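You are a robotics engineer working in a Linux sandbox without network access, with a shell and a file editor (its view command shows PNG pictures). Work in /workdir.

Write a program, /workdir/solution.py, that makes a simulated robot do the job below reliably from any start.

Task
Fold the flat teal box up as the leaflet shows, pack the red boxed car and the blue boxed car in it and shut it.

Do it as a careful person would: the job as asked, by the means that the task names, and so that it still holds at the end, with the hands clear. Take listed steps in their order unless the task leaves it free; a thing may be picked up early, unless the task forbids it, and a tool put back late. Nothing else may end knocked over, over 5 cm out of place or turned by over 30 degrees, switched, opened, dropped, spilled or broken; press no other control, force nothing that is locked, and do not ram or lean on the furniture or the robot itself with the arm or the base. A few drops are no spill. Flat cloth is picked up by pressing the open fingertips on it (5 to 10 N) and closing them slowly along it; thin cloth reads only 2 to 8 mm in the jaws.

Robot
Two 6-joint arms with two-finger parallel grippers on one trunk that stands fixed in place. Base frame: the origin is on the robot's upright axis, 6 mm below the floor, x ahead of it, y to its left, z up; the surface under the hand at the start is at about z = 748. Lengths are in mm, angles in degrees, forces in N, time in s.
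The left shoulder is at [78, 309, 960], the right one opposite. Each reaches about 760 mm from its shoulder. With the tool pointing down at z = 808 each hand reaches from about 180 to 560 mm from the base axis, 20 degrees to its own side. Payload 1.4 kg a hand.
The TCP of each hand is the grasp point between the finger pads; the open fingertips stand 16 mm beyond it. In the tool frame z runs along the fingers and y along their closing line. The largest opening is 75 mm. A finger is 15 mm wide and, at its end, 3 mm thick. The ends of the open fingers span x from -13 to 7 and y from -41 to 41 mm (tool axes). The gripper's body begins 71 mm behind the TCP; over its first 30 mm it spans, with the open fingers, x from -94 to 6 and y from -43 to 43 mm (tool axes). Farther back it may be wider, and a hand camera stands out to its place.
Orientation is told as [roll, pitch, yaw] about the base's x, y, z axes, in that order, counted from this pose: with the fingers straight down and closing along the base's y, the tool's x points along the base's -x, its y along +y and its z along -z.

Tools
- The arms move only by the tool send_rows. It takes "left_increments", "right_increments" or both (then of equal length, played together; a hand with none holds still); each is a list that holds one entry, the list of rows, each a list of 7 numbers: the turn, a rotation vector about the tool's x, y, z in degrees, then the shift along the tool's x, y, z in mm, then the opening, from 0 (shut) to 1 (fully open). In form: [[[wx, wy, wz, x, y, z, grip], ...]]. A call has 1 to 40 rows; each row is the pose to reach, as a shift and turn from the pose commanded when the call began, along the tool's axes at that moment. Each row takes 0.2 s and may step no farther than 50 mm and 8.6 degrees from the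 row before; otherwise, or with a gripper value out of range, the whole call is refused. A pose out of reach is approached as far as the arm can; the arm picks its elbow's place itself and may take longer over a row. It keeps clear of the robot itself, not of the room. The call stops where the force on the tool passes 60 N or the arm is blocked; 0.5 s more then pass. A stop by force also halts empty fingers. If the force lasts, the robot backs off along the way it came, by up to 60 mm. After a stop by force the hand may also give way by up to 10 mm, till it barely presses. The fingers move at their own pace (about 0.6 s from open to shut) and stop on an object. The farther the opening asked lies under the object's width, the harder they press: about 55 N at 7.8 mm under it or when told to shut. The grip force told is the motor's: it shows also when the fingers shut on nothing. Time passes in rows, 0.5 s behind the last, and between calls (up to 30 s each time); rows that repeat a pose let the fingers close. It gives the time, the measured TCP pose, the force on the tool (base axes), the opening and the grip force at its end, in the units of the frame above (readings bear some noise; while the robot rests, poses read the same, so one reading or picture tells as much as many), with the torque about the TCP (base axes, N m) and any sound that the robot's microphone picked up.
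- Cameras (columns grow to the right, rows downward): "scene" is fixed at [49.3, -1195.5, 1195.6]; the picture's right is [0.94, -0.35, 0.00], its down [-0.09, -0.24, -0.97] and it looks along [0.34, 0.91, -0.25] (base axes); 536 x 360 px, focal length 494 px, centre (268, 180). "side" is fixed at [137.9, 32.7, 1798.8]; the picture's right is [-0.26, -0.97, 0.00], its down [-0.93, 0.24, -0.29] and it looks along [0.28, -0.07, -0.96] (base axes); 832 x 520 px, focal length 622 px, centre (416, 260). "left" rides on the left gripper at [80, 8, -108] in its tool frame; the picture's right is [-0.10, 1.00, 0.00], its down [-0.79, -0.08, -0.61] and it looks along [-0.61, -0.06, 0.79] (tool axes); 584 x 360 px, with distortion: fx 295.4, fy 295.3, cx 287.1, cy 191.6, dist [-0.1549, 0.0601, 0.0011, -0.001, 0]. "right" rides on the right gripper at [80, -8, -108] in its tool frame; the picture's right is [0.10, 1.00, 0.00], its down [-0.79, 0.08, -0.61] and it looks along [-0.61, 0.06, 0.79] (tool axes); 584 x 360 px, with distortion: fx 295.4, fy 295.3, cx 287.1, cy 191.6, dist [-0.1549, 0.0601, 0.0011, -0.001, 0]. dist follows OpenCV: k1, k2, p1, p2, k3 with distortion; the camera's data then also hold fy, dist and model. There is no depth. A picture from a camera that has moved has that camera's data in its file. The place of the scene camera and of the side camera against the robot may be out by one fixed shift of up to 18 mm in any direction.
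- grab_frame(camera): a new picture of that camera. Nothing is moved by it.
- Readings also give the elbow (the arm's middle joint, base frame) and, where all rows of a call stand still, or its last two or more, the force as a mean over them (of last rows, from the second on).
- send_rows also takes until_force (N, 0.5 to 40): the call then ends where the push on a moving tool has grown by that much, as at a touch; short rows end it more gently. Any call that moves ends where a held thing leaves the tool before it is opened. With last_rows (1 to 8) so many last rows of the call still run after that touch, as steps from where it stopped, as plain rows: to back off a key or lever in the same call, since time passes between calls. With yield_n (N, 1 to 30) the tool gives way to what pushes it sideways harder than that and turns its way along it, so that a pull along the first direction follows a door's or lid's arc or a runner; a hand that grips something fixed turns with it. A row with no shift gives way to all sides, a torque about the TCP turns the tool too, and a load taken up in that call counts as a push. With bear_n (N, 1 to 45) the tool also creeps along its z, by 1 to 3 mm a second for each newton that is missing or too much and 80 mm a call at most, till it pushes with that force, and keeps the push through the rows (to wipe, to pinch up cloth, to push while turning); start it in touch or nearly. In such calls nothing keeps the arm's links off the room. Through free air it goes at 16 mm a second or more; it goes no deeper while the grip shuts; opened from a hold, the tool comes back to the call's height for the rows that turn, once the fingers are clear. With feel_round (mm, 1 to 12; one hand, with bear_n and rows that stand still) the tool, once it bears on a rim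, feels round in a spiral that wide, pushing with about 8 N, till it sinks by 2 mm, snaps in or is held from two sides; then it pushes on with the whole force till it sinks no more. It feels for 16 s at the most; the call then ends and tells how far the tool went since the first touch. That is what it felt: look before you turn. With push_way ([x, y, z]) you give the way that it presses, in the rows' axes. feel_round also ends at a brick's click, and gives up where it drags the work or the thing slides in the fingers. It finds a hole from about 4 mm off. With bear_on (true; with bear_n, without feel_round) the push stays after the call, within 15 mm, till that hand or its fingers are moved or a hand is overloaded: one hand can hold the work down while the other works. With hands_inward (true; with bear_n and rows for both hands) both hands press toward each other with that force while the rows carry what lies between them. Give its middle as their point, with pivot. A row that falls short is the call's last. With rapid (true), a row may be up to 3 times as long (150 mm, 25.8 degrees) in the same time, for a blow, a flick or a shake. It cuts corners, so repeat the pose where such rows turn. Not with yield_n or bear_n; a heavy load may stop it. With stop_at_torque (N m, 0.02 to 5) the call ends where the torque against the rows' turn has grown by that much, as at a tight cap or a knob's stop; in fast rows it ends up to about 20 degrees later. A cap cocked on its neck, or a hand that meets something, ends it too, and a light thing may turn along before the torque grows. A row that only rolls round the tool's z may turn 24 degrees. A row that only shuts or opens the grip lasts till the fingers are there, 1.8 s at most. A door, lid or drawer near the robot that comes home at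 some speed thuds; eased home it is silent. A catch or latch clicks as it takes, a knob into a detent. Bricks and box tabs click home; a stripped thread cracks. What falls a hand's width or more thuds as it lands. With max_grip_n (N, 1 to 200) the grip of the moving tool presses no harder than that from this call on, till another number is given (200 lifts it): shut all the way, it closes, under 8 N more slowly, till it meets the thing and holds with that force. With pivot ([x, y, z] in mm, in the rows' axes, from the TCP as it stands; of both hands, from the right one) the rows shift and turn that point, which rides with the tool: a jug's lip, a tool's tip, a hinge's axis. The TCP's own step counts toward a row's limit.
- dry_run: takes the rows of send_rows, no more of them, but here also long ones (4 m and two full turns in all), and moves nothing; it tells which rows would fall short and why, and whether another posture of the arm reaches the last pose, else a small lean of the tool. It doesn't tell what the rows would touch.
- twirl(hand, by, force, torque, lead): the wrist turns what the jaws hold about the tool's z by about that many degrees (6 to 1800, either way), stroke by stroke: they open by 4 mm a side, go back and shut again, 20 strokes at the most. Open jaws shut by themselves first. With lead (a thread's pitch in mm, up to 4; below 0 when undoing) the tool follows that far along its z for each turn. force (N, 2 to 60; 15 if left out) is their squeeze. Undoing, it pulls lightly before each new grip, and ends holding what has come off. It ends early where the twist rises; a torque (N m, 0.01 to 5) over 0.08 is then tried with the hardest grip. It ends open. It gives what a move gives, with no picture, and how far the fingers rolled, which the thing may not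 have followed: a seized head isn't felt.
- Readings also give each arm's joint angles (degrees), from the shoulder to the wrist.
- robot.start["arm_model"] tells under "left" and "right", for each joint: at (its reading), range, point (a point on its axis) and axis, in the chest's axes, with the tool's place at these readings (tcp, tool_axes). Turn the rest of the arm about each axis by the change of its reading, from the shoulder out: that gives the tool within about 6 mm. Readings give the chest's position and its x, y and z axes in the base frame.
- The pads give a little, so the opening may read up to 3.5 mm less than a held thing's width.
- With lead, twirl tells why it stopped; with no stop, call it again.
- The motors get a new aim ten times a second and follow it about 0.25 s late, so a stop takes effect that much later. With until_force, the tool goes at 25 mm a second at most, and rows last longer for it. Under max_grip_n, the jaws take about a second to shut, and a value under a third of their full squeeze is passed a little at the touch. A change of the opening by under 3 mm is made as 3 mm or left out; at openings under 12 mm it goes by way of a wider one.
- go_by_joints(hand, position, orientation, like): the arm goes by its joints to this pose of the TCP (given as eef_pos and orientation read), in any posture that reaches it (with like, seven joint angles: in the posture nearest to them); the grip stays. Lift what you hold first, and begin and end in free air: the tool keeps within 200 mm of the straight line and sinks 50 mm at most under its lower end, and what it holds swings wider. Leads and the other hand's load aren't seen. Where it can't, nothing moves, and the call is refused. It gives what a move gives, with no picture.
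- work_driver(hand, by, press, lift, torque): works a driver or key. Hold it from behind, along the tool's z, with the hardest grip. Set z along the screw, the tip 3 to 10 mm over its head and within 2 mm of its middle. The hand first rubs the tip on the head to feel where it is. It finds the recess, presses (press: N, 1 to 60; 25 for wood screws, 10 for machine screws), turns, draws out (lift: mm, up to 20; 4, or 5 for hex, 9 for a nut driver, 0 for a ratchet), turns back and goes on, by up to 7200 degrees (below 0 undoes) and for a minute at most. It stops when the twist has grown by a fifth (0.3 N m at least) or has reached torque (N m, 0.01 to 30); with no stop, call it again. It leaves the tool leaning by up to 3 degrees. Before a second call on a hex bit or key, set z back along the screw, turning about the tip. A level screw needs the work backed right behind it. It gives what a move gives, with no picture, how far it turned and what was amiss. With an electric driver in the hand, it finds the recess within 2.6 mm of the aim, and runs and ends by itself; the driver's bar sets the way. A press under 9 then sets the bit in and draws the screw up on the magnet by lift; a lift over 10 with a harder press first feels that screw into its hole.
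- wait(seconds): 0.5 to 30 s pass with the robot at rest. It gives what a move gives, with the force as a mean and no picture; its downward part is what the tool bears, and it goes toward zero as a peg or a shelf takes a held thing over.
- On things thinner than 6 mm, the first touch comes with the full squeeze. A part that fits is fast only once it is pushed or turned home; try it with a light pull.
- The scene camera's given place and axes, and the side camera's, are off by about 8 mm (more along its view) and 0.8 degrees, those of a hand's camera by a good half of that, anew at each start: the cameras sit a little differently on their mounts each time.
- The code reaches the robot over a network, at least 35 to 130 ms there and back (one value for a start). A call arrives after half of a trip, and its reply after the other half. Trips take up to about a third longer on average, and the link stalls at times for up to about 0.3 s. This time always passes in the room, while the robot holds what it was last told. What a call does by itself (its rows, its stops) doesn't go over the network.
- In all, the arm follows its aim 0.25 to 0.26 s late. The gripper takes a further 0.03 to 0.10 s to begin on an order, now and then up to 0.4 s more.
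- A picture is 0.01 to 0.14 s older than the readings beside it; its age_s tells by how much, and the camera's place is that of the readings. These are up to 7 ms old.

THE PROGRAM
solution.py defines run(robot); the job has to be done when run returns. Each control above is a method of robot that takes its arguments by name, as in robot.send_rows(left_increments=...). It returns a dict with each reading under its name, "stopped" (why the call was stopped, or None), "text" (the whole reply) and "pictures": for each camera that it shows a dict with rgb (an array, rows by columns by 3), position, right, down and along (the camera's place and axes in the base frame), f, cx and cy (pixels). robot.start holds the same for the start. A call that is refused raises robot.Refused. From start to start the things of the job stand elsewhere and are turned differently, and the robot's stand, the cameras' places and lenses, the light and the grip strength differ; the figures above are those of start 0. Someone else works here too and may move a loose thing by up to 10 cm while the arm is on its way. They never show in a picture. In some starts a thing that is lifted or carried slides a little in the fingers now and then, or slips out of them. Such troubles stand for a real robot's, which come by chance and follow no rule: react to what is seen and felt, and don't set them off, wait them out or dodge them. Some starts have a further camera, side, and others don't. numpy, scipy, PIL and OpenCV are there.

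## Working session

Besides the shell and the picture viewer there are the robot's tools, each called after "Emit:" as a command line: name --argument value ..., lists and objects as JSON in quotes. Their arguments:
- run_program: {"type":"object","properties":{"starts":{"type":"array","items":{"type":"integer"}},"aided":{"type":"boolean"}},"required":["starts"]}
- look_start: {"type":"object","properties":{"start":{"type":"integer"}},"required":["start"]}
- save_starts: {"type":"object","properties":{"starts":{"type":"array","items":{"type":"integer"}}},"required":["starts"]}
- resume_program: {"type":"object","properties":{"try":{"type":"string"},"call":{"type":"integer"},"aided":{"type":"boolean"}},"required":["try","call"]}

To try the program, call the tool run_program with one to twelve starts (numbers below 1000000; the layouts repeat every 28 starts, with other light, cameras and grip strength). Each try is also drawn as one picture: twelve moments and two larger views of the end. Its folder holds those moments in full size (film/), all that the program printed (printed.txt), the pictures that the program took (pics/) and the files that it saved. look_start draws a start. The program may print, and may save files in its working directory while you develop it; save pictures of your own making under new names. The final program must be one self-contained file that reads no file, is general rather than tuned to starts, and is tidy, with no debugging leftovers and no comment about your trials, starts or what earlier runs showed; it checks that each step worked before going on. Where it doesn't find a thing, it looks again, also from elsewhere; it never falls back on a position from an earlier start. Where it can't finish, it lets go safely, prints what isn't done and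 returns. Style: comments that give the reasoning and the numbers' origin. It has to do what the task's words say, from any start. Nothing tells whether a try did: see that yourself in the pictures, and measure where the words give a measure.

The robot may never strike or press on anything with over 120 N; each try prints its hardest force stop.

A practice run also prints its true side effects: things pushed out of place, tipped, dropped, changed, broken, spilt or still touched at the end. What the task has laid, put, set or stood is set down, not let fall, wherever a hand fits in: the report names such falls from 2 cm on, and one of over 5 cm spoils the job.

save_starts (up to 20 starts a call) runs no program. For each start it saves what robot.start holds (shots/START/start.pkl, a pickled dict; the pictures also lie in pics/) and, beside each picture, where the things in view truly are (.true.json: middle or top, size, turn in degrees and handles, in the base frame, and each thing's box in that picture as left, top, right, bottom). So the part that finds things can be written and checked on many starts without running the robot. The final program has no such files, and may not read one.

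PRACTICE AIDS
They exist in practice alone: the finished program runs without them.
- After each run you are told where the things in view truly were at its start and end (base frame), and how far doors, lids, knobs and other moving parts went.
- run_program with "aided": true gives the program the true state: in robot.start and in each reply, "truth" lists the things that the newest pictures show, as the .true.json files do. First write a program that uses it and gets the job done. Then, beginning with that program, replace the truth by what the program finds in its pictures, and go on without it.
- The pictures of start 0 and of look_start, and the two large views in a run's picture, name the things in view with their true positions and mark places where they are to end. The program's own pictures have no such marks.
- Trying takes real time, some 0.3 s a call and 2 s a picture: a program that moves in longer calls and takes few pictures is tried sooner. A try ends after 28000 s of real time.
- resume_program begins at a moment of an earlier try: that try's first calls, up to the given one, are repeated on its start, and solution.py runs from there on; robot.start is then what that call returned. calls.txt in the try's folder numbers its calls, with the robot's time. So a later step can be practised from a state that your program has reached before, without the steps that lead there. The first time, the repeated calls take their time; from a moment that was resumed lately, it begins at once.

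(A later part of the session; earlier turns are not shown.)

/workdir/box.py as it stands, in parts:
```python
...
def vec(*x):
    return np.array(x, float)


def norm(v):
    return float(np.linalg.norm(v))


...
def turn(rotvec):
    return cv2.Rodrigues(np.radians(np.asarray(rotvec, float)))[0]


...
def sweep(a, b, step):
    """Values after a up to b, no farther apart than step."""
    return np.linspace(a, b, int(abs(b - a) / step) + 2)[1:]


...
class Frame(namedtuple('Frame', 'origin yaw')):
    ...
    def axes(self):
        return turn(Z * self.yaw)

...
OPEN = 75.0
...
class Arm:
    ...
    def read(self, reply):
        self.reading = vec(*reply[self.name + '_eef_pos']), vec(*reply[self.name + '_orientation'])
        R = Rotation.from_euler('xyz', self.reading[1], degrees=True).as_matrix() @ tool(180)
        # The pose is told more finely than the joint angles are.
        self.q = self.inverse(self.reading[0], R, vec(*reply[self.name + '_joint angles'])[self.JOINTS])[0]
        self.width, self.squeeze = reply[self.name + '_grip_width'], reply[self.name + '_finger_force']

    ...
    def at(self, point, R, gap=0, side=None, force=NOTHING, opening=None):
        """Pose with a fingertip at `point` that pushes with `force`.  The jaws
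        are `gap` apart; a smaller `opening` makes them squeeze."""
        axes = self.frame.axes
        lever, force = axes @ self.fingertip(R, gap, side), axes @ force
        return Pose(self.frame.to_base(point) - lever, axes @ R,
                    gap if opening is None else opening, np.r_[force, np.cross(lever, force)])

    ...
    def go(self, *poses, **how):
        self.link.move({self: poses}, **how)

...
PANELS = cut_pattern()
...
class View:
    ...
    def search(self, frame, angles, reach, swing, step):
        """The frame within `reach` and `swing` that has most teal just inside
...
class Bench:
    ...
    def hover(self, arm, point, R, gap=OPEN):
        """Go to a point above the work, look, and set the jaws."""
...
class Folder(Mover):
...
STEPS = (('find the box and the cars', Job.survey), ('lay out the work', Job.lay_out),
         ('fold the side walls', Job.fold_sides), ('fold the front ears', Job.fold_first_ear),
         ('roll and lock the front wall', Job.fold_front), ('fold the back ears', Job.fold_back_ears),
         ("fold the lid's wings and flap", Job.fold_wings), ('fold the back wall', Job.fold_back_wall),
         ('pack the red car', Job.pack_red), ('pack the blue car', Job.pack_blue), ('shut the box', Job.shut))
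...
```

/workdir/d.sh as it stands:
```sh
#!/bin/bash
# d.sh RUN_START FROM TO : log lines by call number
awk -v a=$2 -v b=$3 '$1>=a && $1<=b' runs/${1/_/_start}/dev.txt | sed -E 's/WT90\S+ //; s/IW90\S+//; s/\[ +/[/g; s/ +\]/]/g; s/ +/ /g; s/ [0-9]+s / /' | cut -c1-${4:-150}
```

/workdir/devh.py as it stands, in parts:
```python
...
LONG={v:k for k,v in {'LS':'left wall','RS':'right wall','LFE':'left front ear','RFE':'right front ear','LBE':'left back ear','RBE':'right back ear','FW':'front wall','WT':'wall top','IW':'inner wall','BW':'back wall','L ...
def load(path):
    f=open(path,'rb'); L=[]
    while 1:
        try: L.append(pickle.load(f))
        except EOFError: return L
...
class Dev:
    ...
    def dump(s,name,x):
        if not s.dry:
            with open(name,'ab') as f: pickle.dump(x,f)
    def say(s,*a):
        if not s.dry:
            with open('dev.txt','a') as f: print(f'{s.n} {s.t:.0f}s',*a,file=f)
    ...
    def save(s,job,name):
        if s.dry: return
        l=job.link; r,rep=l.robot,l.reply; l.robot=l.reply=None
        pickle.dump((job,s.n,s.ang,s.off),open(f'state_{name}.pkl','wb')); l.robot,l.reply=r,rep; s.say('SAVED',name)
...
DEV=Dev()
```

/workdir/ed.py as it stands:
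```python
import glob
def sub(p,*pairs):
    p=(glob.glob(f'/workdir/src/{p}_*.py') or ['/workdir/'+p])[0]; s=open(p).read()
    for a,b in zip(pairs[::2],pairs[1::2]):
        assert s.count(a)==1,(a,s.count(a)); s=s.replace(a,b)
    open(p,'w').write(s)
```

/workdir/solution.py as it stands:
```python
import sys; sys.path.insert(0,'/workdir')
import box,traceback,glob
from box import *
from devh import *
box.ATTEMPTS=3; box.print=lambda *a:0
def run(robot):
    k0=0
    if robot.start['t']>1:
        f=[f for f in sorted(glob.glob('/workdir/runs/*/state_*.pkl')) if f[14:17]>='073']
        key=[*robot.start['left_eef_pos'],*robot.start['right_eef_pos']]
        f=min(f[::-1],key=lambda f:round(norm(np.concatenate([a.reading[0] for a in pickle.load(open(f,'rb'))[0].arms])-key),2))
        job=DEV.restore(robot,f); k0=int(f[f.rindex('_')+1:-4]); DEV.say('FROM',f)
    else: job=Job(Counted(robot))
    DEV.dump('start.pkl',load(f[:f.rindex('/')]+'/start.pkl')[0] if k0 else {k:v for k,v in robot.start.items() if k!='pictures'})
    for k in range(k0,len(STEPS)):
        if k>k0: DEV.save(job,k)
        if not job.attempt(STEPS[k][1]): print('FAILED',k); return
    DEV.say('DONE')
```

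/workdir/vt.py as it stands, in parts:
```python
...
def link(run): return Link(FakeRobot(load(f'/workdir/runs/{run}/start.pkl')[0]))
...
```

```bash
cd /workdir && cat geo.py; cat vt.py | head -40; ./d.sh 073_5 250 330 130 | grep -v "^[0-9]* open"; ./d.sh 073_7 400 420 130
```

```text
from core import *
from scipy.spatial import cKDTree
ST=pickle.load(open('/workdir/shots/6/start.pkl','rb')); KK={h:Kin(ST,h) for h in('left','right')}
def tool(z,x):
    z=np.array(z,float); z/=np.linalg.norm(z); x=np.array(x,float); x-=z*(x@z); x/=np.linalg.norm(x); return np.array([x,np.cross(z,x),z]).T
def grid(*r,s=6): return np.stack(np.meshgrid(*[np.linspace(a,b,max(2,int((b-a)/s)+1)) for a,b in r]),-1).reshape(-1,3)
def cloud(h,w):
    sg=1 if h=='left' else -1; F=[]
    for z in np.arange(16,-62,-4.):
        x0=np.interp(-z,[-16,0,20,35,52],[-5,-20,-40,-55,-94]); t=np.interp(-z,[-16,0,20,40,55],[2.2,5,11,19,27])
        for x in np.linspace(x0,6,max(2,int((6-x0)/6))):
            for s in(-1,1): F+=[(x,s*(w/2+.5),z),(x,s*min(w/2+.5+t,max(45,w/2+8)),z)]
    body=grid((-94,6),(-45,45),(-85,-62),s=10)
    cyl=[(-44.5+29*np.cos(a),29*np.sin(a),z) for a in np.linspace(0,6.28,16) for z in range(-200,-84,10)]
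    cam=np.r_[grid((73,103),(8*sg-12,8*sg+12),(-135,-105),s=10),np.linspace((-15,0,-150),(80,8*sg,-130),12)]
    return np.array(F),np.r_[body,cyl,cam]
SPH=np.array([v for v in grid((-1,1),(-1,1),(-1,1),s=1) if v.any()]); SPH/=np.linalg.norm(SPH,axis=1)[:,None]
def arm(h,q,w):
    p,R,P,A=KK[h].fk(q,True); f,b=cloud(h,w)
    return f@R.T+p,np.concatenate([b@R.T+p]+[c+SPH*r for c,r in[(P[4],36),(P[4]+A[4]*32*np.sign(A[4]@(P[4]-P[3])),33),(P[3],40)]+[(P[3]+(P[2]-P[3])*t,32) for t in(.2,.4,.6,.8,1)]])
def slab(P):
    d=np.c_[P[:,0]-168,np.abs(P[:,1])-440,np.abs(P[:,2]-855)-38]; return (np.linalg.norm(np.maximum(d,0),axis=1)+np.minimum(d.max(1),0)).min()
def ik(h,p,R,q0=None):
    best=None
    for q in ([q0] if q0 is not None else [])+[np.array([np.degrees(np.arctan2(p[1]-KK[h].pt[0][1],p[0]-60)),30,90,40,90,r]) for r in(-70,70)]:
        q,e,m=KK[h].ik(p,R,q); q[5]=(q[5]+180)%360-180; m=np.minimum(q-KK[h].rng[:,0],KK[h].rng[:,1]-q).min()
        if e>1: m=-99
        if best is None or m>best[1]: best=(q,m)
        if m>0: break
    return best
def chk(h,c,yaw,tip,R,w=0,zt=738,q0=None):
    B=rv([0,0,yaw]); Rw=B@R; p=np.array([*c,zt])+B@np.array(tip,float)-Rw@TIP
    q,m=ik(h,p,Rw,q0)
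    return q,m,slab(np.concatenate(arm(h,q,w)))
def room(P,z):
    """clearance to the zones where other things stand in some layout"""
    def d(*a): a=np.array(a); return (np.linalg.norm(np.maximum(a,0),axis=0)+np.minimum(a.max(0),0)).min()
    x,y,h=P[:,0],P[:,1],P[:,2]-z
    return min(d(315-x,328-y,h-173),d(445+.6*h-x,300-abs(y),h-265),d(265-y,h-28),d(y+225,h-28),d(608+.55*h-x,h-265))
"""offline helpers for the vision code"""
import sys; sys.path.insert(0,'/workdir')
from box import *
from devh import *
from m2 import sheet
import time
class FakeRobot:
    def __init__(s,start): s.start=start
def link(run): return Link(FakeRobot(load(f'/workdir/runs/{run}/start.pkl')[0]))
LONG={'LS':'left wall','RS':'right wall','LFE':'left front ear','RFE':'right front ear','LBE':'left back ear','RBE':'right back ear','FW':'front wall','WT':'wall top','IW':'inner wall','BW':'back wall','LID':'lid','LW':'left wing','RW':'right wing','FL':'flap'}
def draw(v,f,k=2,text=''):
    im=cv2.resize(v.rgb[:,:,::-1].astype(np.uint8),None,fx=k,fy=k,interpolation=cv2.INTER_CUBIC)
    if f is not None:
        i,P,px,n,off,found=v.match(Shape(f.angles),f.axes,f.origin,2.5)
        for p,o,g in zip(px,off,found): cv2.circle(im,tuple((((p+.5)*k-.5)*16).astype(int).tolist()),20,(255,255,255) if g and abs(o)<1.3 else (0,0,255),-1,cv2.LINE_AA,4)
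    cs,_=cv2.findContours(cv2.resize(v.free.astype(np.uint8),None,fx=k,fy=k),1,1); cv2.drawContours(im,cs,-1,(255,0,255),1)
    cv2.putText(im,text,(5,int(345*k)),0,.55*k,(0,255,255),2)
    return im
252 shut [188.6 -37.5 -3.2] 41.2 g1 RW81
253 broken [187.9 -35.5 -2.4] 37.3 g0 RW107
254 top 102 48 [187.5 -33.8 -2.4] 37.0 g0 RW111
255 over 11 [187.5 -34.7 -3.] 7.3 g0 RW172
258 look r 0.94/145 [-2.5 0.1 -0.6 -0.5] RW?91/90~0.7
260 carried [-62. 32.7 20.3] 8.9 g46 <333 58 746 -65 1> 
263 look r 0.93/136 [0.3 0.1 -0.1 -0.4] 
266 shut [185.6 32.2 -11.9] 65.3 g16 <333 59 745 -65 1> BW-2
267 broken [185.2 30.8 -6.6] 55.4 g0 
268 top 79 55 [187.6 31.8 -5.6] 42.6 g0 
271 look r 0.92/163 [0.3 -0.3 -0.6 -0.4] LW?6/0~2.7
274 shut [186.2 33.3 -11.3] 64.7 g16 <332 59 745 -65 1> 
275 broken [184.9 31.6 -6.2] 55.4 g0 
276 top 79 55 [187. 31.8 -7.1] 42.6 g0 
279 look r 0.92/175 [0.8 0.5 -0.6 -0.4] LW?6/0~2.6
282 shut [186.5 33. -11.1] 65.0 g16 
283 broken [186.1 30.1 -8.] 55.4 g0 
284 top 79 55 [187.3 31.1 -7.5] 42.6 g0 
287 look r 0.93/175 [0.5 1.2 -0.4 -0.4] LW?6/0~2.6
290 shut [185.2 34.1 -11.8] 62.7 g15 IW97 WT84
291 broken [187.1 31.7 -8.8] 52.5 g0 <332 58 745 -65 1> 
292 top 79 55 [185.7 34. -5.3] 43.9 g0 
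295 look r 0.92/173 [-0.3 0.3 -0.7 -0.4] LW?6/0~2.6
298 shut [187.1 32.9 -11.5] 65.0 g16 
299 broken [187.2 31. -8.1] 55.4 g0 
300 top 79 55 [187.5 32.4 -7.2] 42.6 g0 
303 look r 0.93/163 [-0.4 0.2 -0.6 -0.3] LW?6/0~2.7
306 shut [186.4 31.9 -11.6] 65.3 g15 
307 broken [187.8 29.8 -8.8] 55.1 g0 
308 top 79 55 [187.7 31.1 -8.] 44.6 g0 
311 look r 0.93/175 [-0.6 0.1 -0.6 -0.3] LW?6/0~2.6
314 shut [187.1 32. -11.5] 65.7 g17 <331 58 745 -65 1> 
315 broken [186.9 30.1 -8.9] 53.5 g0 
316 top 79 55 [187.1 31.7 -7.5] 42.6 g0 
319 look r 0.91/174 [0.4 0.5 -0.8 -0.4] LW?6/0~2.6
322 shut [186.3 32.8 -11.2] 65.7 g15 
323 broken [187.5 30.3 -8.8] 55.4 g0 
324 top 79 55 [187. 31.6 -7.4] 42.6 g0 
327 look r 0.91/161 [-0.3 0.6 -0.7 -0.3] LW?6/0~2.6
330 shut [187.3 33. -11.4] 64.7 g15 
400 broken [186.2 33. -7.3] 55.1 g6 <324 61 733 -65 0> LW54
401 top 79 55 [185.6 38.8 -5.5] 42.1 g0 <317 61 733 -67 0> LW38
402 open [190.7 36.6 51.1] 60.2 g0 <318 61 733 -67 0> 
404 look r 0.82/142 [1.2 -0.7 0.4 0.7] LW?38/38~1.2
407 shut [188.6 31. -3.8] 59.1 g6 <320 60 733 -66 0> LW57
408 broken [186.8 27.3 -4.1] 38.9 g2 <320 60 733 -65 0> LW111
409 top 106 46 [187. 24.2 -8.7] 35.4 g0 LW122
410 over 10 [187. 24.9 -9.2] 4.3 g0 LW85
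411 open [189.8 29.3 52.2] 58.3 g0 <320 60 733 -66 0> LW72
413 look r 0.92/157 [0.8 -0.9 0.2 0.7] LW?72/72~0.9
416 shut [188.1 28.4 -3.7] 43.5 g0 <321 60 733 -65 0> LW81
417 broken [186.9 23.3 -7.4] 37.0 g0 LW113
418 top 102 48 [187. 22.4 -8.] 36.7 g0 LW115
419 over 11 [187.1 22.6 -9.1] 7.8 g0 LW172
420 open [189.6 29.5 53.6] 58.3 g0 <320 60 733 -66 0> LW93
```

```bash
cd /workdir && cat > bites.py <<'EOF'
"""strokes per panel: width/grip at shut, and the angle reached"""
import sys,glob,re
for a in sys.argv[1:]:
  for r in sorted(glob.glob(f'/workdir/runs/{a}*')):
    ang={}; out=[]; cur=None; last=None
    for l in open(r+'/dev.txt'):
        w=l.split()
        if w[2] in('look','NOTE','car','stance','bring'): continue
        if w[2]=='shut':
            t=[float(x) for x in re.search(r'\[(.*?)\]',l)[1].split()]; m=re.search(r'\] (\S+) g(\S+)',l)
            n=('LS' if t[1]>0 else 'RS') if t[0]<100 else 'FL' if abs(t[1])<12 else 'LW' if t[1]>0 else 'RW'
            cur=(n,ang.get(n,0),float(m[1]),m[2])
        for k,v in re.findall(r'\b([A-Z]+)(-?\d+)',l): ang[k]=int(v)
        if w[2]=='open' and cur:
            n=cur[0]; out.append((f' |{n} ' if n!=last else '')+(f'({cur[2]:.0f}g{cur[3]})' if cur[1]<8 else '')+str(ang.get(n,0))); last=n
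    print(r[14:],' '.join(out)[:420])
EOF
python bites.py 073 066
```

```text
073_start1  |RS (68g20)30 69  |LS (69g18)30 69  |RW (67g20)28 92  |LW (67g20)30 93  |FL (65g18)34 69
073_start2 
073_start3  |RS (68g17)26 65  |LS (69g17)30 68  |RW (67g16)29 91  |LW (66g18)32 93  |FL (66g16)35 67
073_start4  |RS (68g19)26 67
073_start5  |RS (67g16)21 47 60  |LS (68g16)9 30 64  |RW (63g12)25 77 90  |LW (65g16)0 (65g16)0 (65g16)0 (63g15)0 (65g16)0 (65g15)0 (66g17)0 (66g15)0 (65g15)0 (64g15)0 (64g16)0 (66g16)0 (63g16)0 (64g12)0 (63g14)0 (63g15)0 (64g15)0 (65g14)0 (64g16)0 (64g14)0 (64g16)0 (65g16)0 (66g16)0 (64g14)0 (63g16)0 (64g17)0 (65g16)0 (68g16)0 (64g14)0 (65g16)0 (65g16)0 (65g16)0 (65g16)0 (66g16)0 (66g16)0 (65g17)0 (66g16)0 (65g15)0 (64g16)0 (6
073_start7  |RS (68g16)0 (68g16)0 (68g16)0 (68g16)0 (68g16)0 (67g16)0 (68g16)0 (68g16)0 (68g16)0 (68g17)0 (69g16)0 (68g16)0 (68g17)0 (67g16)0 (68g16)0 (67g16)4 (70g16)24 68  |LS (67g16)18 34 70  |RW (65g17)26 91  |LW (67g16)10 38 72 93  |FL (68g17)31 70
073_start8  |RS (67g17)30 68  |LS (68g17)29 67  |RW (70g12)30 90  |LW (66g17)38 90  |FL (67g12)38 69
073_start9  |RS (70g16)18 48 69  |LS (69g17)28 69  |RW (67g17)30 92  |LW (67g17)29 91  |FL (66g17)33 12 58
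066_start0  |RS (68g16)29 65  |LS (69g16)30 66
066_start101  |RS (69g18)27 68  |LS (69g19)24 51 70
066_start102  |RS (70g16)30 69  |LS (67g17)30 69
066_start15  |RS (68g17)0 (67g17)2 (68g16)12 30 12 33 69  |LS (65g16)12 31 64
```

```bash
cd /workdir && cat > wx.py <<'EOF'
import sys; sys.path.insert(0,'/workdir')
import box,traceback,glob
from box import *
from devh import *
def restore(robot):
    f=[f for f in sorted(glob.glob('/workdir/runs/*/state_*.pkl')) if f[14:17]>='073']
    key=[*robot.start['left_eef_pos'],*robot.start['right_eef_pos']]
    f=min(f[::-1],key=lambda f:round(norm(np.concatenate([a.reading[0] for a in pickle.load(open(f,'rb'))[0].arms])-key),2))
    job=DEV.restore(robot,f); k0=int(f[f.rindex('_')+1:-4]); DEV.say('FROM',f); DEV.dump('start.pkl',load(f[:f.rindex('/')]+'/start.pkl')[0])
    return job,k0
EOF
cat > w_bite.py <<'EOF'
import sys; sys.path.insert(0,'/workdir')
from wx import *
class End(Exception): pass
old=Folder.straddle
def straddle(self, arm, name, hinge, R, peak, tilt):
    if name=='right wing': return old(self, arm, name, hinge, R, peak, tilt)
    DEV.save(self,20)
    panel=PANELS[name]; inside=min(panel.length + 7, 70 - panel.length)
    def pose(a, gap, force=0, bite=0, shove=0, height=0):
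        return arm.at(hinge - panel.out * inside + Z * height, turn(panel.axis * a) @ R, gap, -panel.out, -(Z + panel.out * shove) * force, max(gap - bite, 0))
    for level,grip,shove in product((-2.7,-1,-4.5,-6.5),(20,25,31),(.16,.27)):
        hard=46
        arm.go(pose(level - 1, OPEN, height=13), step=15)
        arm.go(pose(level - 1, OPEN), pose(level - 1, OPEN, 4), pose(level, OPEN, hard, 0, shove/2), pose(level, 70, hard, 13, shove/2), step=6, rest=4, grip=grip)
        a=(arm.width,arm.squeeze,DEV.ang.get(LONG[name]))
        arm.go(pose(level, 70, hard, 13, shove),*(pose(x,69,hard,11,shove) for x in sweep(level,2,3.3)),rest=1)
        b=(arm.width,arm.squeeze,DEV.ang.get(LONG[name]))
        arm.go(pose(5,69,hard,11,shove),rest=1)
        DEV.say('X',level,grip,shove,a,b,(arm.width,arm.squeeze,DEV.ang.get(LONG[name])),np.round(DEV.box[:2]))
        arm.go(pose(5,OPEN,hard),pose(0,OPEN),pose(0,OPEN,height=13),step=15)
    raise End
Folder.straddle=straddle
def run(robot):
    job,k=restore(robot)
    try: STEPS[k][1](job)
    except End: pass
EOF
cp w_bite.py solution.py
```

```text
(no output)
```

Emit:
resume_program --try "073_start7" --call 19 --aided true

```text
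start 7: the program ran to its end; ended at 455 s after 144 calls; force stops 0; side effects: none; picture: runs/074_start7/film.png
truly, at the start (base frame, mm): flat teal box middle [393.0, -36.0, 733.0], turned -126.0 degrees; boxed car middle [394.0, 193.0, 745.0], turned 61.0 degrees; flat teal box inside top [395.0, -37.0, 734.0], turned -126.0 degrees; boxed car middle [303.0, -206.0, 745.0], turned 164.0 degrees; flat teal box wall top middle [300.0, 32.0, 733.0], turned to -0.0 degrees (shut 90.0, open 0.0); flat teal box inner wall middle [280.0, 46.0, 733.0], turned to 0.0 degrees (shut 90.0, open 0.0); flat teal box right back ear middle [408.0, -168.0, 733.0], turned to 0.0 degrees (shut 90.0, open 0.0); flat teal box front wall middle [320.0, 17.0, 733.0], turned to -0.0 degrees (shut 90.0, open 0.0); flat teal box right side middle [335.0, -116.0, 733.0], turned to 0.0 degrees (shut 90.0, open 0.0); flat teal box left front ear middle [376.0, 98.0, 733.0], turned to -0.0 degrees (shut 90.0, open 0.0); flat teal box left side middle [451.0, 43.0, 733.0], turned to 0.0 degrees (shut 90.0, open 0.0); flat teal box back wall middle [467.0, -90.0, 733.0], turned to -0.0 degrees (shut 90.0, open 0.0); flat teal box right lid wing middle [486.0, -213.0, 733.0], turned to 0.0 degrees (shut 90.0, open 0.0); flat teal box right front ear middle [261.0, -61.0, 733.0], turned to -0.0 degrees (shut 90.0, open 0.0); flat teal box lid middle [536.0, -140.0, 733.0], turned to -0.0 degrees (shut 90.0, open 0.0); flat teal box left back ear middle [524.0, -10.0, 733.0], turned to 0.0 degrees (shut 90.0, open 0.0)
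truly, at the end (base frame, mm): flat teal box middle [446.0, 20.0, 733.0], turned -129.0 degrees; boxed car middle [486.0, 215.0, 745.0], turned 1.0 degrees; flat teal box inside top [447.0, 18.0, 734.0], turned -129.0 degrees; boxed car middle [248.0, -251.0, 745.0], turned -90.0 degrees; flat teal box right side middle [384.0, -57.0, 733.0], turned to -0.0 degrees (shut 90.0, open 0.0); flat teal box right front ear middle [312.0, 2.0, 733.0], turned to 0.6 degrees (shut 90.0, open 0.0); flat teal box right back ear middle [454.0, -113.0, 733.0], turned to 0.1 degrees (shut 90.0, open 0.0); flat teal box front wall middle [376.0, 77.0, 733.0], turned to 0.0 degrees (shut 90.0, open 0.0); flat teal box wall top middle [356.0, 92.0, 733.0], turned to -0.0 degrees (shut 90.0, open 0.0); flat teal box inner wall middle [337.0, 108.0, 733.0], turned to -0.0 degrees (shut 90.0, open 0.0); flat teal box back wall middle [517.0, -38.0, 733.0], turned to -0.0 degrees (shut 90.0, open 0.0); flat teal box right lid wing middle [530.0, -162.0, 733.0], turned to 0.0 degrees (shut 90.0, open 0.0); crank pulley middle [317.0, -392.0, 740.0], turned -96.0 degrees; flat teal box left side middle [508.0, 96.0, 733.0], turned to 0.0 degrees (shut 90.0, open 0.0); flat teal box left front ear middle [436.0, 154.0, 733.0], turned to 0.0 degrees (shut 90.0, open 0.0); intake manifold middle [426.0, -403.0, 743.0], turned -96.0 degrees
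truly, parts that move: flat teal box wall top turns from 90 (shut) to 0 (open) degrees: -0 at the start, -0 to -0 on the way, -0 at the end; flat teal box inner wall turns from 90 (shut) to 0 (open) degrees: 0 at the start, 0 to 0 on the way, -0 at the end; flat teal box right back ear turns from 90 (shut) to 0 (open) degrees: 0 at the start, 0 to 0.1 on the way, 0.1 at the end; flat teal box front wall turns from 90 (shut) to 0 (open) degrees: -0 at the start, -0 to 0.1 on the way, 0 at the end; flat teal box right side turns from 90 (shut) to 0 (open) degrees: 0 at the start, 0 to 3.3 on the way, -0 at the end; flat teal box left front ear turns from 90 (shut) to 0 (open) degrees: -0 at the start, -0 to -0 on the way, 0 at the end; flat teal box left side turns from 90 (shut) to 0 (open) degrees: 0 at the start, 0 to 0 on the way, 0 at the end; flat teal box back wall turns from 90 (shut) to 0 (open) degrees: -0 at the start, -0 to -0 on the way, -0 at the end
```

```bash
cd /workdir && grep " X " runs/074_start7/dev.txt | cut -d' ' -f4-
```

```text
-2.7 20 0.16 (67.2, 16.7, -0.0) (66.4, 15.3, 1.6) (65.9, 16.2, 3.3) [402. -29.]
-2.7 20 0.27 (58.6, 9.4, 1.1) (57.8, 3.8, 0.1) (57.5, 1.6, 0.0) [419. -12.]
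-2.7 25 0.16 (56.7, 0.2, 0.0) (56.2, 0.1, 0.0) (58.6, 0.1, 0.0) [427.  -3.]
-2.7 25 0.27 (56.7, 0.0, -0.0) (56.7, 0.1, -0.0) (56.7, 0.1, -0.0) [443.  12.]
-2.7 31 0.16 (58.6, 11.9, -0.0) (58.3, 0.1, -0.0) (58.1, 0.0, -0.0) [446.  20.]
-2.7 31 0.27 (58.9, 10.6, -0.0) (57.8, 0.0, -0.0) (57.5, 0.1, -0.0) [446.  20.]
-1 20 0.16 (59.4, 6.3, -0.0) (58.3, 0.1, -0.0) (58.1, 0.0, -0.0) [446.  20.]
-1 20 0.27 (59.9, 8.1, -0.0) (57.8, 0.2, -0.0) (57.8, 0.1, -0.0) [446.  20.]
-1 25 0.16 (58.1, 4.4, -0.0) (56.7, 0.1, -0.0) (56.4, 0.0, -0.0) [446.  20.]
-1 25 0.27 (57.8, 3.9, -0.0) (57.8, 0.1, -0.0) (57.5, 0.0, -0.0) [446.  20.]
-1 31 0.16 (57.5, 4.7, -0.0) (58.3, 0.1, -0.0) (58.3, 0.1, -0.0) [446.  20.]
-1 31 0.27 (58.6, 10.9, -0.0) (57.5, 0.0, -0.0) (57.5, 0.1, -0.0) [446.  20.]
-4.5 20 0.16 (68.3, 11.5, -0.0) (59.4, 0.0, -0.0) (59.4, 0.1, -0.0) [446.  20.]
-4.5 20 0.27 (59.4, 11.8, -0.0) (55.9, 0.0, -0.0) (55.9, 0.1, -0.0) [446.  20.]
-4.5 25 0.16 (61.8, 9.6, -0.0) (58.3, 0.1, -0.0) (58.1, 0.0, -0.0) [446.  20.]
-4.5 25 0.27 (58.9, 11.7, -0.0) (57.5, 0.1, -0.0) (57.5, 0.0, -0.0) [446.  20.]
-4.5 31 0.16 (59.1, 11.7, -0.0) (56.4, 0.0, -0.0) (56.2, 0.1, -0.0) [446.  20.]
-4.5 31 0.27 (58.9, 10.9, -0.0) (57.5, 0.1, -0.0) (57.2, 0.1, -0.0) [446.  20.]
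-6.5 20 0.16 (66.7, 12.0, -0.0) (57.5, 0.1, -0.0) (57.0, 0.1, -0.0) [446.  20.]
-6.5 20 0.27 (63.7, 11.4, -0.0) (57.5, 0.1, -0.0) (57.5, 0.0, -0.0) [446.  20.]
-6.5 25 0.16 (58.6, 10.4, -0.0) (58.3, 0.1, -0.0) (58.1, 0.1, -0.0) [446.  20.]
-6.5 25 0.27 (60.8, 9.4, -0.0) (57.5, 0.1, -0.0) (57.5, 0.0, -0.0) [446.  20.]
-6.5 31 0.16 (58.6, 8.7, -0.0) (56.2, 0.1, -0.0) (58.1, 0.0, -0.0) [446.  20.]
-6.5 31 0.27 (59.1, 11.2, -0.0) (55.9, 0.1, -0.0) (55.9, 0.0, -0.0) [446.  20.]
```

```bash
cd /workdir && grep SAVED runs/074_start7/dev.txt; ./d.sh 073_7 36 62 120; ./d.sh 073_7 160 182 120; python - <<'EOF'
from ed import sub
s=open('w_bite.py').read()
i=s.index('    for level'); j=s.index('    raise End')
s=s[:i]+'''    def st():
        y=arm.frame.axes.T@arm.pose()[1][:,1]; y=y*np.sign(y@panel.out); F=arm.frame.axes.T@vec(*self.link.reply[arm.name+'_ft_force'])
        return f"| t{np.degrees(np.arcsin(y[2])):.1f} w{arm.width:.0f} g{arm.squeeze:.0f} F{F@panel.out:.0f},{F@abs(panel.axis):.0f},{F[2]:.0f} A{DEV.ang.get(LONG[name]):.1f}"
    for level,grip,shove in product((-2.7,-1,-5),(20,27),(0,.16)):
        hard=46
        self.hover(arm, hinge + Z * 68, R); b=np.array(DEV.box[:2])
        arm.go(pose(level - 1, OPEN, height=13), step=15)
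        arm.go(pose(level - 1, OPEN), pose(level - 1, OPEN, 4), pose(level, OPEN, hard, 0, shove/2), pose(level, 70, hard, 13, shove/2), step=6, rest=4, grip=grip)
        a=[st()]
        for x in (2,5,8):
            arm.go(pose(x,69,hard,11,shove),swing=3.3,rest=1); a+=[st()]
            if DEV.ang.get(LONG[name])>6: break
        DEV.say('X',level,grip,shove,*a,np.round(DEV.box[:2]-b))
        arm.go(pose(x,OPEN,hard),pose(0,OPEN),pose(0,OPEN,height=13),step=15)
'''+s[j:]
s=s.replace("try: STEPS[k][1](job)","try: STEPS[k if k<20 else 6 if job.holder else 1][1](job)")
open('w_bite.py','w').write(s)
EOF
cp w_bite.py solution.py
```

```text
43 73s SAVED 20
36 set blue [0.1 1.3 3.3] [250.1 -256.7 738.8] 37.5 g7 
39 stance left ('right wall', -40) [-1. 0. 0.] [0. 0. -1.]
42 look l 0.97/253 [-1.2 -0.1 -0.3 -0.]
45 shut [-44.5 -50.1 -9.3] 67.5 g16 <392 -38 733 -36 0> 
46 broken [-38.8 -23.9 -8.] 55.9 g0 <412 -19 733 -37 0> 
47 top 61 61 [-36.1 -25.6 -3.9] 47.2 g0 <412 -20 733 -37 0> 
48 open [-41.9 -49.2 47.4] 65.1 g0 <397 -31 733 -36 0> 
48 stance left ('right wall', -40) [-1. 0. 0.] [0. 0. -1.]
50 look l 0.99/265 [-1.9 -0.7 0.1 -0.4] RS?-2/0~1.6
53 shut [-44.2 -49.6 -9.3] 67.8 g16 <396 -33 733 -36 0> 
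54 broken [-38.8 -21.2 -8.1] 56.2 g0 <417 -12 733 -37 0> 
55 top 59 62 [-36. -22.6 -4.2] 49.4 g0 
56 open [-42.1 -49.9 46.6] 67.2 g0 <404 -23 733 -36 0> 
56 stance left ('right wall', -40) [-1. 0. 0.] [0. 0. -1.]
58 look l 1.00/270 [-1.3 -0.7 0.1 -0.4] RS?-2/0~1.7
61 shut [-44.7 -49.9 -9.4] 67.8 g16 <403 -25 733 -36 0> 
62 broken [-39.1 -21.1 -8.2] 56.2 g0 <426 -4 733 -38 0> 
160 open [-39.2 -49.2 48.1] 69.4 g0 <482 56 733 -43 0> 
160 stance left ('right wall', 0) [-1. 0. -0.2] [0.2 0. -1.]
162 look l 1.00/244 [-0.9 -0.8 -0.4 -0.5] RS?-0/0~1.9
165 shut [-9.3 -52. -9.8] 67.2 g16 <480 55 733 -43 0> 
166 broken [-7.1 -27.4 -9.8] 62.6 g18 <499 72 733 -44 0> RS19
167 top 61 62 [-2.1 -27.6 -4.] 49.7 g0 RS4
168 open [0.2 -50.1 48.6] 68.0 g0 <486 61 733 -44 0> 
168 stance left ('right wall', 0) [-1. 0. -0.2] [0.2 0. -1.]
170 look l 0.98/227 [-0.8 -0.1 -1.2 0.1] RS?10/4~2.3
173 shut [-9.9 -50.1 -8.7] 69.9 g16 <485 59 733 -44 0> 
174 broken [-7.2 -24.4 -8.5] 65.3 g16 <505 76 733 -45 0> RS26
175 top 73 58 [-4. -34.5 -4.2] 51.8 g5 RS52
176 open [-0.4 -49.4 47.9] 69.4 g0 <500 73 733 -45 0> RS24
176 stance left ('right wall', -20) [-1. 0. -0.2] [0.2 0. -1.]
178 look l 0.97/251 [-0.6 -1.2 -0.5 -0.2] RS?24/24~1.5
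181 shut [-26.4 -48.4 -2.9] 68.9 g8 <498 71 733 -45 0> 
182 broken [-25.8 -47.9 -3.3] 57.0 g4 <499 71 733 -45 0> RS63
```

Emit:
resume_program --try "074_start7" --call 43 --aided true

```text
start 7: the program ran to its end; ended at 306 s after 105 calls; force stops 0; side effects: none; picture: runs/075_start7/film.png
truly, at the start (base frame, mm): flat teal box middle [393.0, -36.0, 733.0], turned -126.0 degrees; boxed car middle [394.0, 193.0, 745.0], turned 61.0 degrees; flat teal box inside top [395.0, -37.0, 734.0], turned -126.0 degrees; boxed car middle [303.0, -206.0, 745.0], turned 164.0 degrees; flat teal box wall top middle [300.0, 32.0, 733.0], turned to -0.0 degrees (shut 90.0, open 0.0); flat teal box inner wall middle [280.0, 46.0, 733.0], turned to 0.0 degrees (shut 90.0, open 0.0); flat teal box right back ear middle [408.0, -168.0, 733.0], turned to 0.0 degrees (shut 90.0, open 0.0); flat teal box front wall middle [320.0, 17.0, 733.0], turned to -0.0 degrees (shut 90.0, open 0.0); flat teal box right side middle [335.0, -116.0, 733.0], turned to 0.0 degrees (shut 90.0, open 0.0); flat teal box left front ear middle [376.0, 98.0, 733.0], turned to -0.0 degrees (shut 90.0, open 0.0); flat teal box left side middle [451.0, 43.0, 733.0], turned to 0.0 degrees (shut 90.0, open 0.0); flat teal box back wall middle [467.0, -90.0, 733.0], turned to -0.0 degrees (shut 90.0, open 0.0); flat teal box right lid wing middle [486.0, -213.0, 733.0], turned to 0.0 degrees (shut 90.0, open 0.0); flat teal box right front ear middle [261.0, -61.0, 733.0], turned to -0.0 degrees (shut 90.0, open 0.0); flat teal box lid middle [536.0, -140.0, 733.0], turned to -0.0 degrees (shut 90.0, open 0.0); flat teal box left back ear middle [524.0, -10.0, 733.0],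 turned to 0.0 degrees (shut 90.0, open 0.0)
truly, at the end (base frame, mm): flat teal box middle [452.0, 29.0, 733.0], turned -123.0 degrees; boxed car middle [486.0, 215.0, 745.0], turned 1.0 degrees; flat teal box inside top [453.0, 28.0, 734.0], turned -123.0 degrees; boxed car middle [248.0, -251.0, 745.0], turned -90.0 degrees; flat teal box right side middle [398.0, -54.0, 733.0], turned to 1.3 degrees (shut 90.0, open 0.0); flat teal box right front ear middle [321.0, -3.0, 733.0], turned to 0.1 degrees (shut 90.0, open 0.0); flat teal box front wall middle [376.0, 78.0, 733.0], turned to 0.2 degrees (shut 90.0, open 0.0); flat teal box wall top middle [355.0, 92.0, 733.0], turned to -0.1 degrees (shut 90.0, open 0.0); flat teal box right back ear middle [474.0, -102.0, 733.0], turned to 0.3 degrees (shut 90.0, open 0.0); flat teal box inner wall middle [334.0, 105.0, 733.0], turned to -0.0 degrees (shut 90.0, open 0.0); flat teal box back wall middle [528.0, -21.0, 733.0], turned to -0.0 degrees (shut 90.0, open 0.0); flat teal box left side middle [505.0, 111.0, 733.0], turned to 0.1 degrees (shut 90.0, open 0.0); flat teal box left front ear middle [427.0, 162.0, 733.0], turned to 0.0 degrees (shut 90.0, open 0.0); flat teal box right lid wing middle [554.0, -142.0, 733.0], turned to 0.0 degrees (shut 90.0, open 0.0); flat teal box left back ear middle [581.0, 62.0, 733.0], turned to 0.2 degrees (shut 90.0, open 0.0); crank pulley middle [317.0, -392.0, 740.0], turned -96.0 degrees
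truly, parts that move: flat teal box wall top turns from 90 (shut) to 0 (open) degrees: -0 at the start, -0.1 to -0 on the way, -0.1 at the end; flat teal box inner wall turns from 90 (shut) to 0 (open) degrees: 0 at the start, 0 to 0 on the way, -0 at the end; flat teal box right back ear turns from 90 (shut) to 0 (open) degrees: 0 at the start, 0 to 0.3 on the way, 0.3 at the end; flat teal box front wall turns from 90 (shut) to 0 (open) degrees: -0 at the start, -0 to 0.2 on the way, 0.2 at the end; flat teal box right side turns from 90 (shut) to 0 (open) degrees: 0 at the start, 0 to 10.3 on the way, 1.3 at the end; flat teal box left front ear turns from 90 (shut) to 0 (open) degrees: -0 at the start, -0 to 0.1 on the way, 0 at the end; flat teal box left side turns from 90 (shut) to 0 (open) degrees: 0 at the start, 0 to 0.1 on the way, 0.1 at the end; flat teal box back wall turns from 90 (shut) to 0 (open) degrees: -0 at the start, -0 to -0 on the way, -0 at the end
```

Emit:
resume_program --try "073_start5" --call 228 --aided true

```text
start 5: the program ran to its end; ended at 737 s after 128 calls; force stops 0; side effects: car box front is still touched; car box inner is still touched; picture: runs/076_start5/film.png
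truly, at the start (base frame, mm): flat teal box middle [419.0, -65.0, 744.0], turned -105.0 degrees; boxed car middle [456.0, 181.0, 756.0], turned -36.0 degrees; flat teal box inside top [420.0, -66.0, 746.0], turned -105.0 degrees; boxed car middle [394.0, -236.0, 756.0], turned -73.0 degrees; block battery middle [300.0, 436.0, 753.0], turned -88.0 degrees; knurled top nut middle [288.0, 511.0, 754.0], turned -178.0 degrees; battery cover middle [303.0, 356.0, 756.0], turned -88.0 degrees; square mast middle [442.0, 400.0, 828.0], turned -88.0 degrees; white lamp pod middle [282.0, 600.0, 755.0], turned -88.0 degrees; start tree base middle [431.0, 570.0, 763.0], turned -88.0 degrees; flat teal box right front ear middle [304.0, -137.0, 744.0], turned to -0.0 degrees (shut 90.0, open 0.0); flat teal box right side middle [394.0, -160.0, 744.0], turned to 0.0 degrees (shut 90.0, open 0.0); flat teal box front wall middle [331.0, -42.0, 744.0], turned to -0.0 degrees (shut 90.0, open 0.0); flat teal box wall top middle [307.0, -36.0, 744.0], turned to -0.0 degrees (shut 90.0, open 0.0); flat teal box inner wall middle [283.0, -30.0, 744.0], turned to 0.0 degrees (shut 90.0, open 0.0); flat teal box right back ear middle [481.0, -183.0, 744.0], turned to 0.0 degrees (shut 90.0, open 0.0)
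truly, at the end (base frame, mm): flat teal box middle [331.0, 58.0, 745.0], turned -155.0 degrees; boxed car middle [486.0, 211.0, 756.0], turned 1.0 degrees; flat teal box inside top [332.0, 57.0, 746.0], turned -155.0 degrees; boxed car middle [249.0, -253.0, 756.0], turned 90.0 degrees; flat teal box left front ear middle [348.0, 139.0, 766.0], turned to 89.5 degrees (shut 90.0, open 0.0); flat teal box wall top middle [303.0, 118.0, 788.0], turned to 83.8 degrees (shut 90.0, open 0.0); flat teal box inner wall middle [304.0, 115.0, 767.0], turned to 96.8 degrees (shut 90.0, open 0.0); flat teal box front wall middle [301.0, 121.0, 766.0], turned to 89.5 degrees (shut 90.0, open 0.0); flat teal box left lid wing middle [487.0, -66.0, 745.0], turned to 0.8 degrees (shut 90.0, open 0.0); flat teal box lid middle [406.0, -101.0, 744.0], turned to 1.4 degrees (shut 90.0, open 0.0); flat teal box right front ear middle [258.0, 97.0, 767.0], turned to 89.5 degrees (shut 90.0, open 0.0); flat teal box left side middle [401.0, 91.0, 767.0], turned to 88.8 degrees (shut 90.0, open 0.0); flat teal box lid flap middle [441.0, -175.0, 745.0], turned to 0.6 degrees (shut 90.0, open 0.0); flat teal box left back ear middle [406.0, 21.0, 767.0], turned to 90.4 degrees (shut 90.0, open 0.0); flat teal box back wall middle [370.0, -24.0, 745.0], turned to -1.8 degrees (shut 90.0, open 0.0); flat teal box right side middle [261.0, 25.0, 767.0], turned to 88.7 degrees (shut 90.0, open 0.0)
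truly, parts that move: flat teal box right front ear turns from 90 (shut) to 0 (open) degrees: -0 at the start, -0 to 145.2 on the way, 89.5 at the end; flat teal box right side turns from 90 (shut) to 0 (open) degrees: 0 at the start, 0 to 115.8 on the way, 88.7 at the end; flat teal box front wall turns from 90 (shut) to 0 (open) degrees: -0 at the start, -0.1 to 90.7 on the way, 89.5 at the end; flat teal box wall top turns from 90 (shut) to 0 (open) degrees: -0 at the start, -0 to 85.5 on the way, 83.8 at the end; flat teal box inner wall turns from 90 (shut) to 0 (open) degrees: 0 at the start, 0 to 119 on the way, 96.8 at the end; flat teal box right back ear turns from 90 (shut) to 0 (open) degrees: 0 at the start, -0.2 to 172 on the way, 90.6 at the end; flat teal box left front ear turns from 90 (shut) to 0 (open) degrees: -0 at the start, -48 to 153.1 on the way, 89.5 at the end; flat teal box left side turns from 90 (shut) to 0 (open) degrees: 0 at the start, 0 to 152.3 on the way, 88.8 at the end
```

```bash
cd /workdir && for r in 075_start7 076_start5; do grep -E " X |SAVED" runs/$r/dev.txt | cut -d' ' -f1,4-; done
```

```text
47 20
54 -2.7 20 0 | t-2.2 w67 g16 F-1,-2,41 A-0.0 | t1.0 w67 g16 F3,7,42 A5.3 | t3.4 w67 g16 F0,-4,41 A9.1 [-1. -2.]
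63 -2.7 20 0.16 | t-2.3 w71 g16 F2,-2,41 A0.1 | t-2.5 w69 g16 F6,2,40 A0.3 | t-1.7 w68 g16 F6,-2,41 A0.4 | t-1.0 w66 g16 F6,-2,40 A0.5 [21. 22.]
71 -2.7 27 0 | t-2.1 w69 g26 F-1,-3,40 A0.4 | t0.6 w69 g25 F3,1,41 A5.1 | t3.1 w68 g24 F3,1,40 A9.4 [-1. -1.]
80 -2.7 27 0.16 | t-2.3 w70 g25 F4,2,41 A0.1 | t-2.4 w67 g26 F7,2,40 A0.2 | t-1.5 w65 g26 F7,-1,39 A0.6 | t-0.1 w63 g28 F7,-1,40 A2.7 [19. 19.]
88 -1 20 0 | t-1.3 w70 g16 F-0,-3,40 A1.3 | t0.8 w69 g16 F2,1,40 A5.0 | t2.9 w69 g16 F3,1,40 A8.5 [0. 0.]
97 -1 20 0.16 | t-2.0 w71 g17 F3,-3,40 A0.0 | t-2.1 w69 g16 F6,-0,41 A0.2 | t-1.4 w68 g17 F5,-3,40 A0.1 | t-0.2 w67 g17 F7,3,41 A1.8 [18. 18.]
105 -1 27 0 | t-1.5 w70 g25 F1,2,39 A1.5 | t0.7 w70 g24 F3,1,41 A5.2 | t3.5 w69 g27 F2,1,40 A9.9 [0. 0.]
114 -1 27 0.16 | t-2.0 w70 g25 F5,1,40 A0.4 | t-2.2 w67 g26 F7,2,40 A0.0 | t-0.9 w64 g26 F7,1,41 A1.0 | t0.6 w64 g25 F7,-3,40 A3.3 [17. 17.]
121 -5 20 0 | t-2.1 w71 g16 F-3,-3,41 A1.0 | t1.1 w70 g17 F1,1,41 A6.6 [-1. -2.]
130 -5 20 0.16 | t-2.2 w71 g16 F-0,-3,39 A0.2 | t-2.2 w69 g16 F6,-0,40 A0.1 | t-1.8 w67 g17 F6,-4,40 A0.4 | t-0.7 w65 g16 F6,1,40 A0.6 [23. 21.]
138 -5 27 0 | t-1.9 w70 g22 F0,2,41 A0.6 | t1.1 w69 g26 F2,2,40 A5.9 | t3.6 w69 g25 F3,4,40 A10.3 [ 0. -2.]
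147 -5 27 0.16 | t-2.1 w72 g26 F2,0,41 A0.2 | t-2.0 w67 g26 F6,1,40 A0.0 | t-1.1 w64 g23 F6,-1,39 A0.4 | t0.4 w63 g27 F6,-8,40 A1.9 [19. 20.]
264 20
270 -2.7 20 0 | t-3.9 w65 g15 F-8,-0,42 A0.2 | t0.4 w64 g16 F1,-1,41 A8.5 [0. 0.]
277 -2.7 20 0.16 | t-4.1 w66 g16 F3,0,39 A0.9 | t-0.1 w66 g16 F12,-1,36 A9.8 [0. 0.]
284 -2.7 27 0 | t-3.5 w60 g14 F3,-0,40 A1.5 | t1.1 w59 g12 F-5,0,40 A10.0 [ 0. -1.]
291 -2.7 27 0.16 | t-3.7 w60 g16 F9,-1,39 A1.7 | t0.6 w60 g14 F-1,1,35 A10.7 [0. 0.]
298 -1 20 0 | t-2.7 w66 g14 F-8,0,40 A1.0 | t0.6 w64 g14 F1,0,39 A7.5 [0. 0.]
305 -1 20 0.16 | t-3.2 w69 g16 F2,-1,40 A2.3 | t-0.8 w69 g16 F10,-1,35 A8.4 [0. 0.]
312 -1 27 0 | t-1.7 w60 g14 F-1,0,38 A3.3 | t0.7 w59 g13 F2,-0,40 A7.8 [0. 0.]
319 -1 27 0.16 | t-2.1 w60 g16 F-1,1,38 A3.3 | t0.3 w59 g14 F9,-0,36 A8.5 [0. 0.]
328 -5 20 0 | t-4.3 w58 g7 F-1,0,39 A0.8 | t2.1 w57 g0 F5,-2,37 A0.8 | t4.7 w56 g0 F-7,1,39 A0.8 | t7.3 w56 g0 F-7,-1,39 A0.8 [0. 0.]
337 -5 20 0.16 | t-4.5 w58 g8 F-6,-0,40 A0.8 | t1.1 w56 g0 F8,-1,35 A0.8 | t3.8 w56 g0 F10,-0,32 A0.8 | t6.6 w56 g0 F8,-1,30 A0.8 [0. 0.]
346 -5 27 0 | t-4.2 w59 g6 F-5,0,39 A0.8 | t2.1 w57 g0 F3,-1,39 A0.8 | t5.2 w57 g0 F3,-1,39 A0.8 | t7.4 w57 g0 F3,-1,38 A0.8 [0. 0.]
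355 -5 27 0.16 | t-4.4 w59 g7 F-0,-1,40 A0.8 | t1.1 w57 g0 F9,-2,35 A0.8 | t4.1 w57 g0 F8,-2,32 A0.8 | t6.7 w56 g0 F9,-2,30 A0.8 [0. 0.]
```

```bash
cd /workdir && python - <<'EOF'
s=open('w_bite.py').read()
s=s.replace("product((-2.7,-1,-5),(20,27),(0,.16))","((-2.7,20,.16),(-2.7,27,.16),(-2.7,20,0),(-2.7,27,0),(-2.7,20,.08),(-3.5,27,.3))").replace("for x in (2,5,8):","for x in (2,5,8,12):").replace(">6: break",">19: break").replace("pose(x,69,hard,11,shove)","pose(x,69-x/5,hard,11,shove)").replace("if name=='right wing': return old(self, arm, name, hinge, R, peak, tilt)\n    DEV.save(self,20)","")
open('w_bite.py','w').write(s)
EOF
cp w_bite.py solution.py
```

```text
(no output)
```

Emit:
resume_program --try "076_start5" --call 264 --aided true

```text
start 5: the program ran to its end; ended at 651 s after 61 calls; force stops 0; side effects: car box front is still touched; car box inner is still touched; picture: runs/077_start5/film.png
truly, at the start (base frame, mm): flat teal box middle [419.0, -65.0, 744.0], turned -105.0 degrees; boxed car middle [456.0, 181.0, 756.0], turned -36.0 degrees; flat teal box inside top [420.0, -66.0, 746.0], turned -105.0 degrees; boxed car middle [394.0, -236.0, 756.0], turned -73.0 degrees; block battery middle [300.0, 436.0, 753.0], turned -88.0 degrees; knurled top nut middle [288.0, 511.0, 754.0], turned -178.0 degrees; battery cover middle [303.0, 356.0, 756.0], turned -88.0 degrees; square mast middle [442.0, 400.0, 828.0], turned -88.0 degrees; white lamp pod middle [282.0, 600.0, 755.0], turned -88.0 degrees; start tree base middle [431.0, 570.0, 763.0], turned -88.0 degrees; flat teal box right front ear middle [304.0, -137.0, 744.0], turned to -0.0 degrees (shut 90.0, open 0.0); flat teal box right side middle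 [394.0, -160.0, 744.0], turned to 0.0 degrees (shut 90.0, open 0.0); flat teal box front wall middle [331.0, -42.0, 744.0], turned to -0.0 degrees (shut 90.0, open 0.0); flat teal box wall top middle [307.0, -36.0, 744.0], turned to -0.0 degrees (shut 90.0, open 0.0); flat teal box inner wall middle [283.0, -30.0, 744.0], turned to 0.0 degrees (shut 90.0, open 0.0); flat teal box right back ear middle [481.0, -183.0, 744.0], turned to 0.0 degrees (shut 90.0, open 0.0)
truly, at the end (base frame, mm): flat teal box middle [331.0, 58.0, 745.0], turned -155.0 degrees; boxed car middle [486.0, 211.0, 756.0], turned 1.0 degrees; flat teal box inside top [332.0, 57.0, 747.0], turned -155.0 degrees; boxed car middle [249.0, -253.0, 756.0], turned 90.0 degrees; flat teal box wall top middle [303.0, 118.0, 788.0], turned to 83.8 degrees (shut 90.0, open 0.0); flat teal box inner wall middle [305.0, 115.0, 767.0], turned to 96.7 degrees (shut 90.0, open 0.0); flat teal box front wall middle [302.0, 121.0, 766.0], turned to 89.5 degrees (shut 90.0, open 0.0); flat teal box left lid wing middle [487.0, -67.0, 746.0], turned to 4.5 degrees (shut 90.0, open 0.0); flat teal box left side middle [401.0, 91.0, 767.0], turned to 88.8 degrees (shut 90.0, open 0.0); flat teal box lid middle [406.0, -101.0, 744.0], turned to 1.3 degrees (shut 90.0, open 0.0); flat teal box lid flap middle [440.0, -175.0, 745.0], turned to 0.6 degrees (shut 90.0, open 0.0); flat teal box left back ear middle [406.0, 21.0, 767.0], turned to 90.4 degrees (shut 90.0, open 0.0); flat teal box right side middle [261.0, 26.0, 767.0], turned to 88.7 degrees (shut 90.0, open 0.0); flat teal box back wall middle [370.0, -24.0, 745.0], turned to -1.9 degrees (shut 90.0, open 0.0); flat teal box right lid wing middle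 [342.0, -134.0, 761.0], turned to 90.0 degrees (shut 90.0, open 0.0); flat teal box right back ear middle [311.0, -23.0, 768.0], turned to 90.6 degrees (shut 90.0, open 0.0)
truly, parts that move: flat teal box right front ear turns from 90 (shut) to 0 (open) degrees: -0 at the start, -0 to -0 on the way, -0 at the end; flat teal box right side turns from 90 (shut) to 0 (open) degrees: 0 at the start, 0 to 88.8 on the way, 88.7 at the end; flat teal box front wall turns from 90 (shut) to 0 (open) degrees: -0 at the start, -0 to 89.5 on the way, 89.5 at the end; flat teal box wall top turns from 90 (shut) to 0 (open) degrees: -0 at the start, -0 to 84.6 on the way, 83.8 at the end; flat teal box inner wall turns from 90 (shut) to 0 (open) degrees: 0 at the start, 0 to 96.7 on the way, 96.7 at the end; flat teal box right back ear turns from 90 (shut) to 0 (open) degrees: 0 at the start, 0 to 90.7 on the way, 90.6 at the end; flat teal box left back ear turns from 90 (shut) to 0 (open) degrees: 90.5 at the start, 90.4 to 90.5 on the way, 90.4 at the end; flat teal box left side turns from 90 (shut) to 0 (open) degrees: 88.9 at the start, 88.8 to 88.9 on the way, 88.8 at the end
```

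```bash
cd /workdir && for r in 077_start5; do grep -E " X |SAVED" runs/$r/dev.txt | cut -d' ' -f1,4-; done
```

```text
277 -2.7 20 0.16 | t-4.1 w65 g15 F6,-1,41 A0.1 | t-0.3 w65 g16 F15,-3,37 A8.6 | t2.7 w64 g15 F11,-4,35 A13.4 | t4.7 w55 g0 F8,-1,32 A0.1 | t8.7 w55 g0 F7,-1,29 A0.1 [0. 0.]
287 -2.7 27 0.16 | t-3.4 w60 g18 F4,1,40 A1.7 | t0.3 w59 g14 F8,-1,37 A9.4 | t3.4 w59 g12 F10,-1,34 A13.7 | t6.1 w56 g0 F12,-1,32 A0.1 | t10.1 w55 g0 F8,-0,27 A0.1 [0. 0.]
297 -2.7 20 0 | t-3.8 w65 g15 F1,-1,40 A0.2 | t1.1 w62 g15 F-4,-0,43 A9.3 | t3.5 w57 g0 F8,-1,42 A0.5 | t6.2 w56 g0 F3,0,40 A0.5 | t9.9 w56 g0 F2,-1,37 A0.5 [0. 0.]
307 -2.7 27 0 | t-3.2 w60 g14 F-1,-0,38 A2.1 | t1.1 w60 g12 F4,-1,38 A9.9 | t3.9 w57 g0 F2,-1,39 A0.4 | t6.6 w57 g0 F4,-2,39 A0.4 | t10.3 w56 g0 F-3,-1,38 A0.4 [0. 0.]
316 -2.7 20 0.08 | t-4.0 w64 g15 F-7,2,41 A0.4 | t0.4 w63 g17 F11,-1,39 A9.2 | t3.4 w61 g15 F11,-1,40 A14.9 | t5.9 w59 g13 F8,-0,35 A19.6 [-1.  0.]
324 -3.5 27 0.3 | t-4.7 w58 g9 F2,1,38 A6.3 | t-0.1 w58 g6 F13,-3,28 A15.4 | t3.0 w57 g4 F3,0,26 A20.8 [0. 0.]
```

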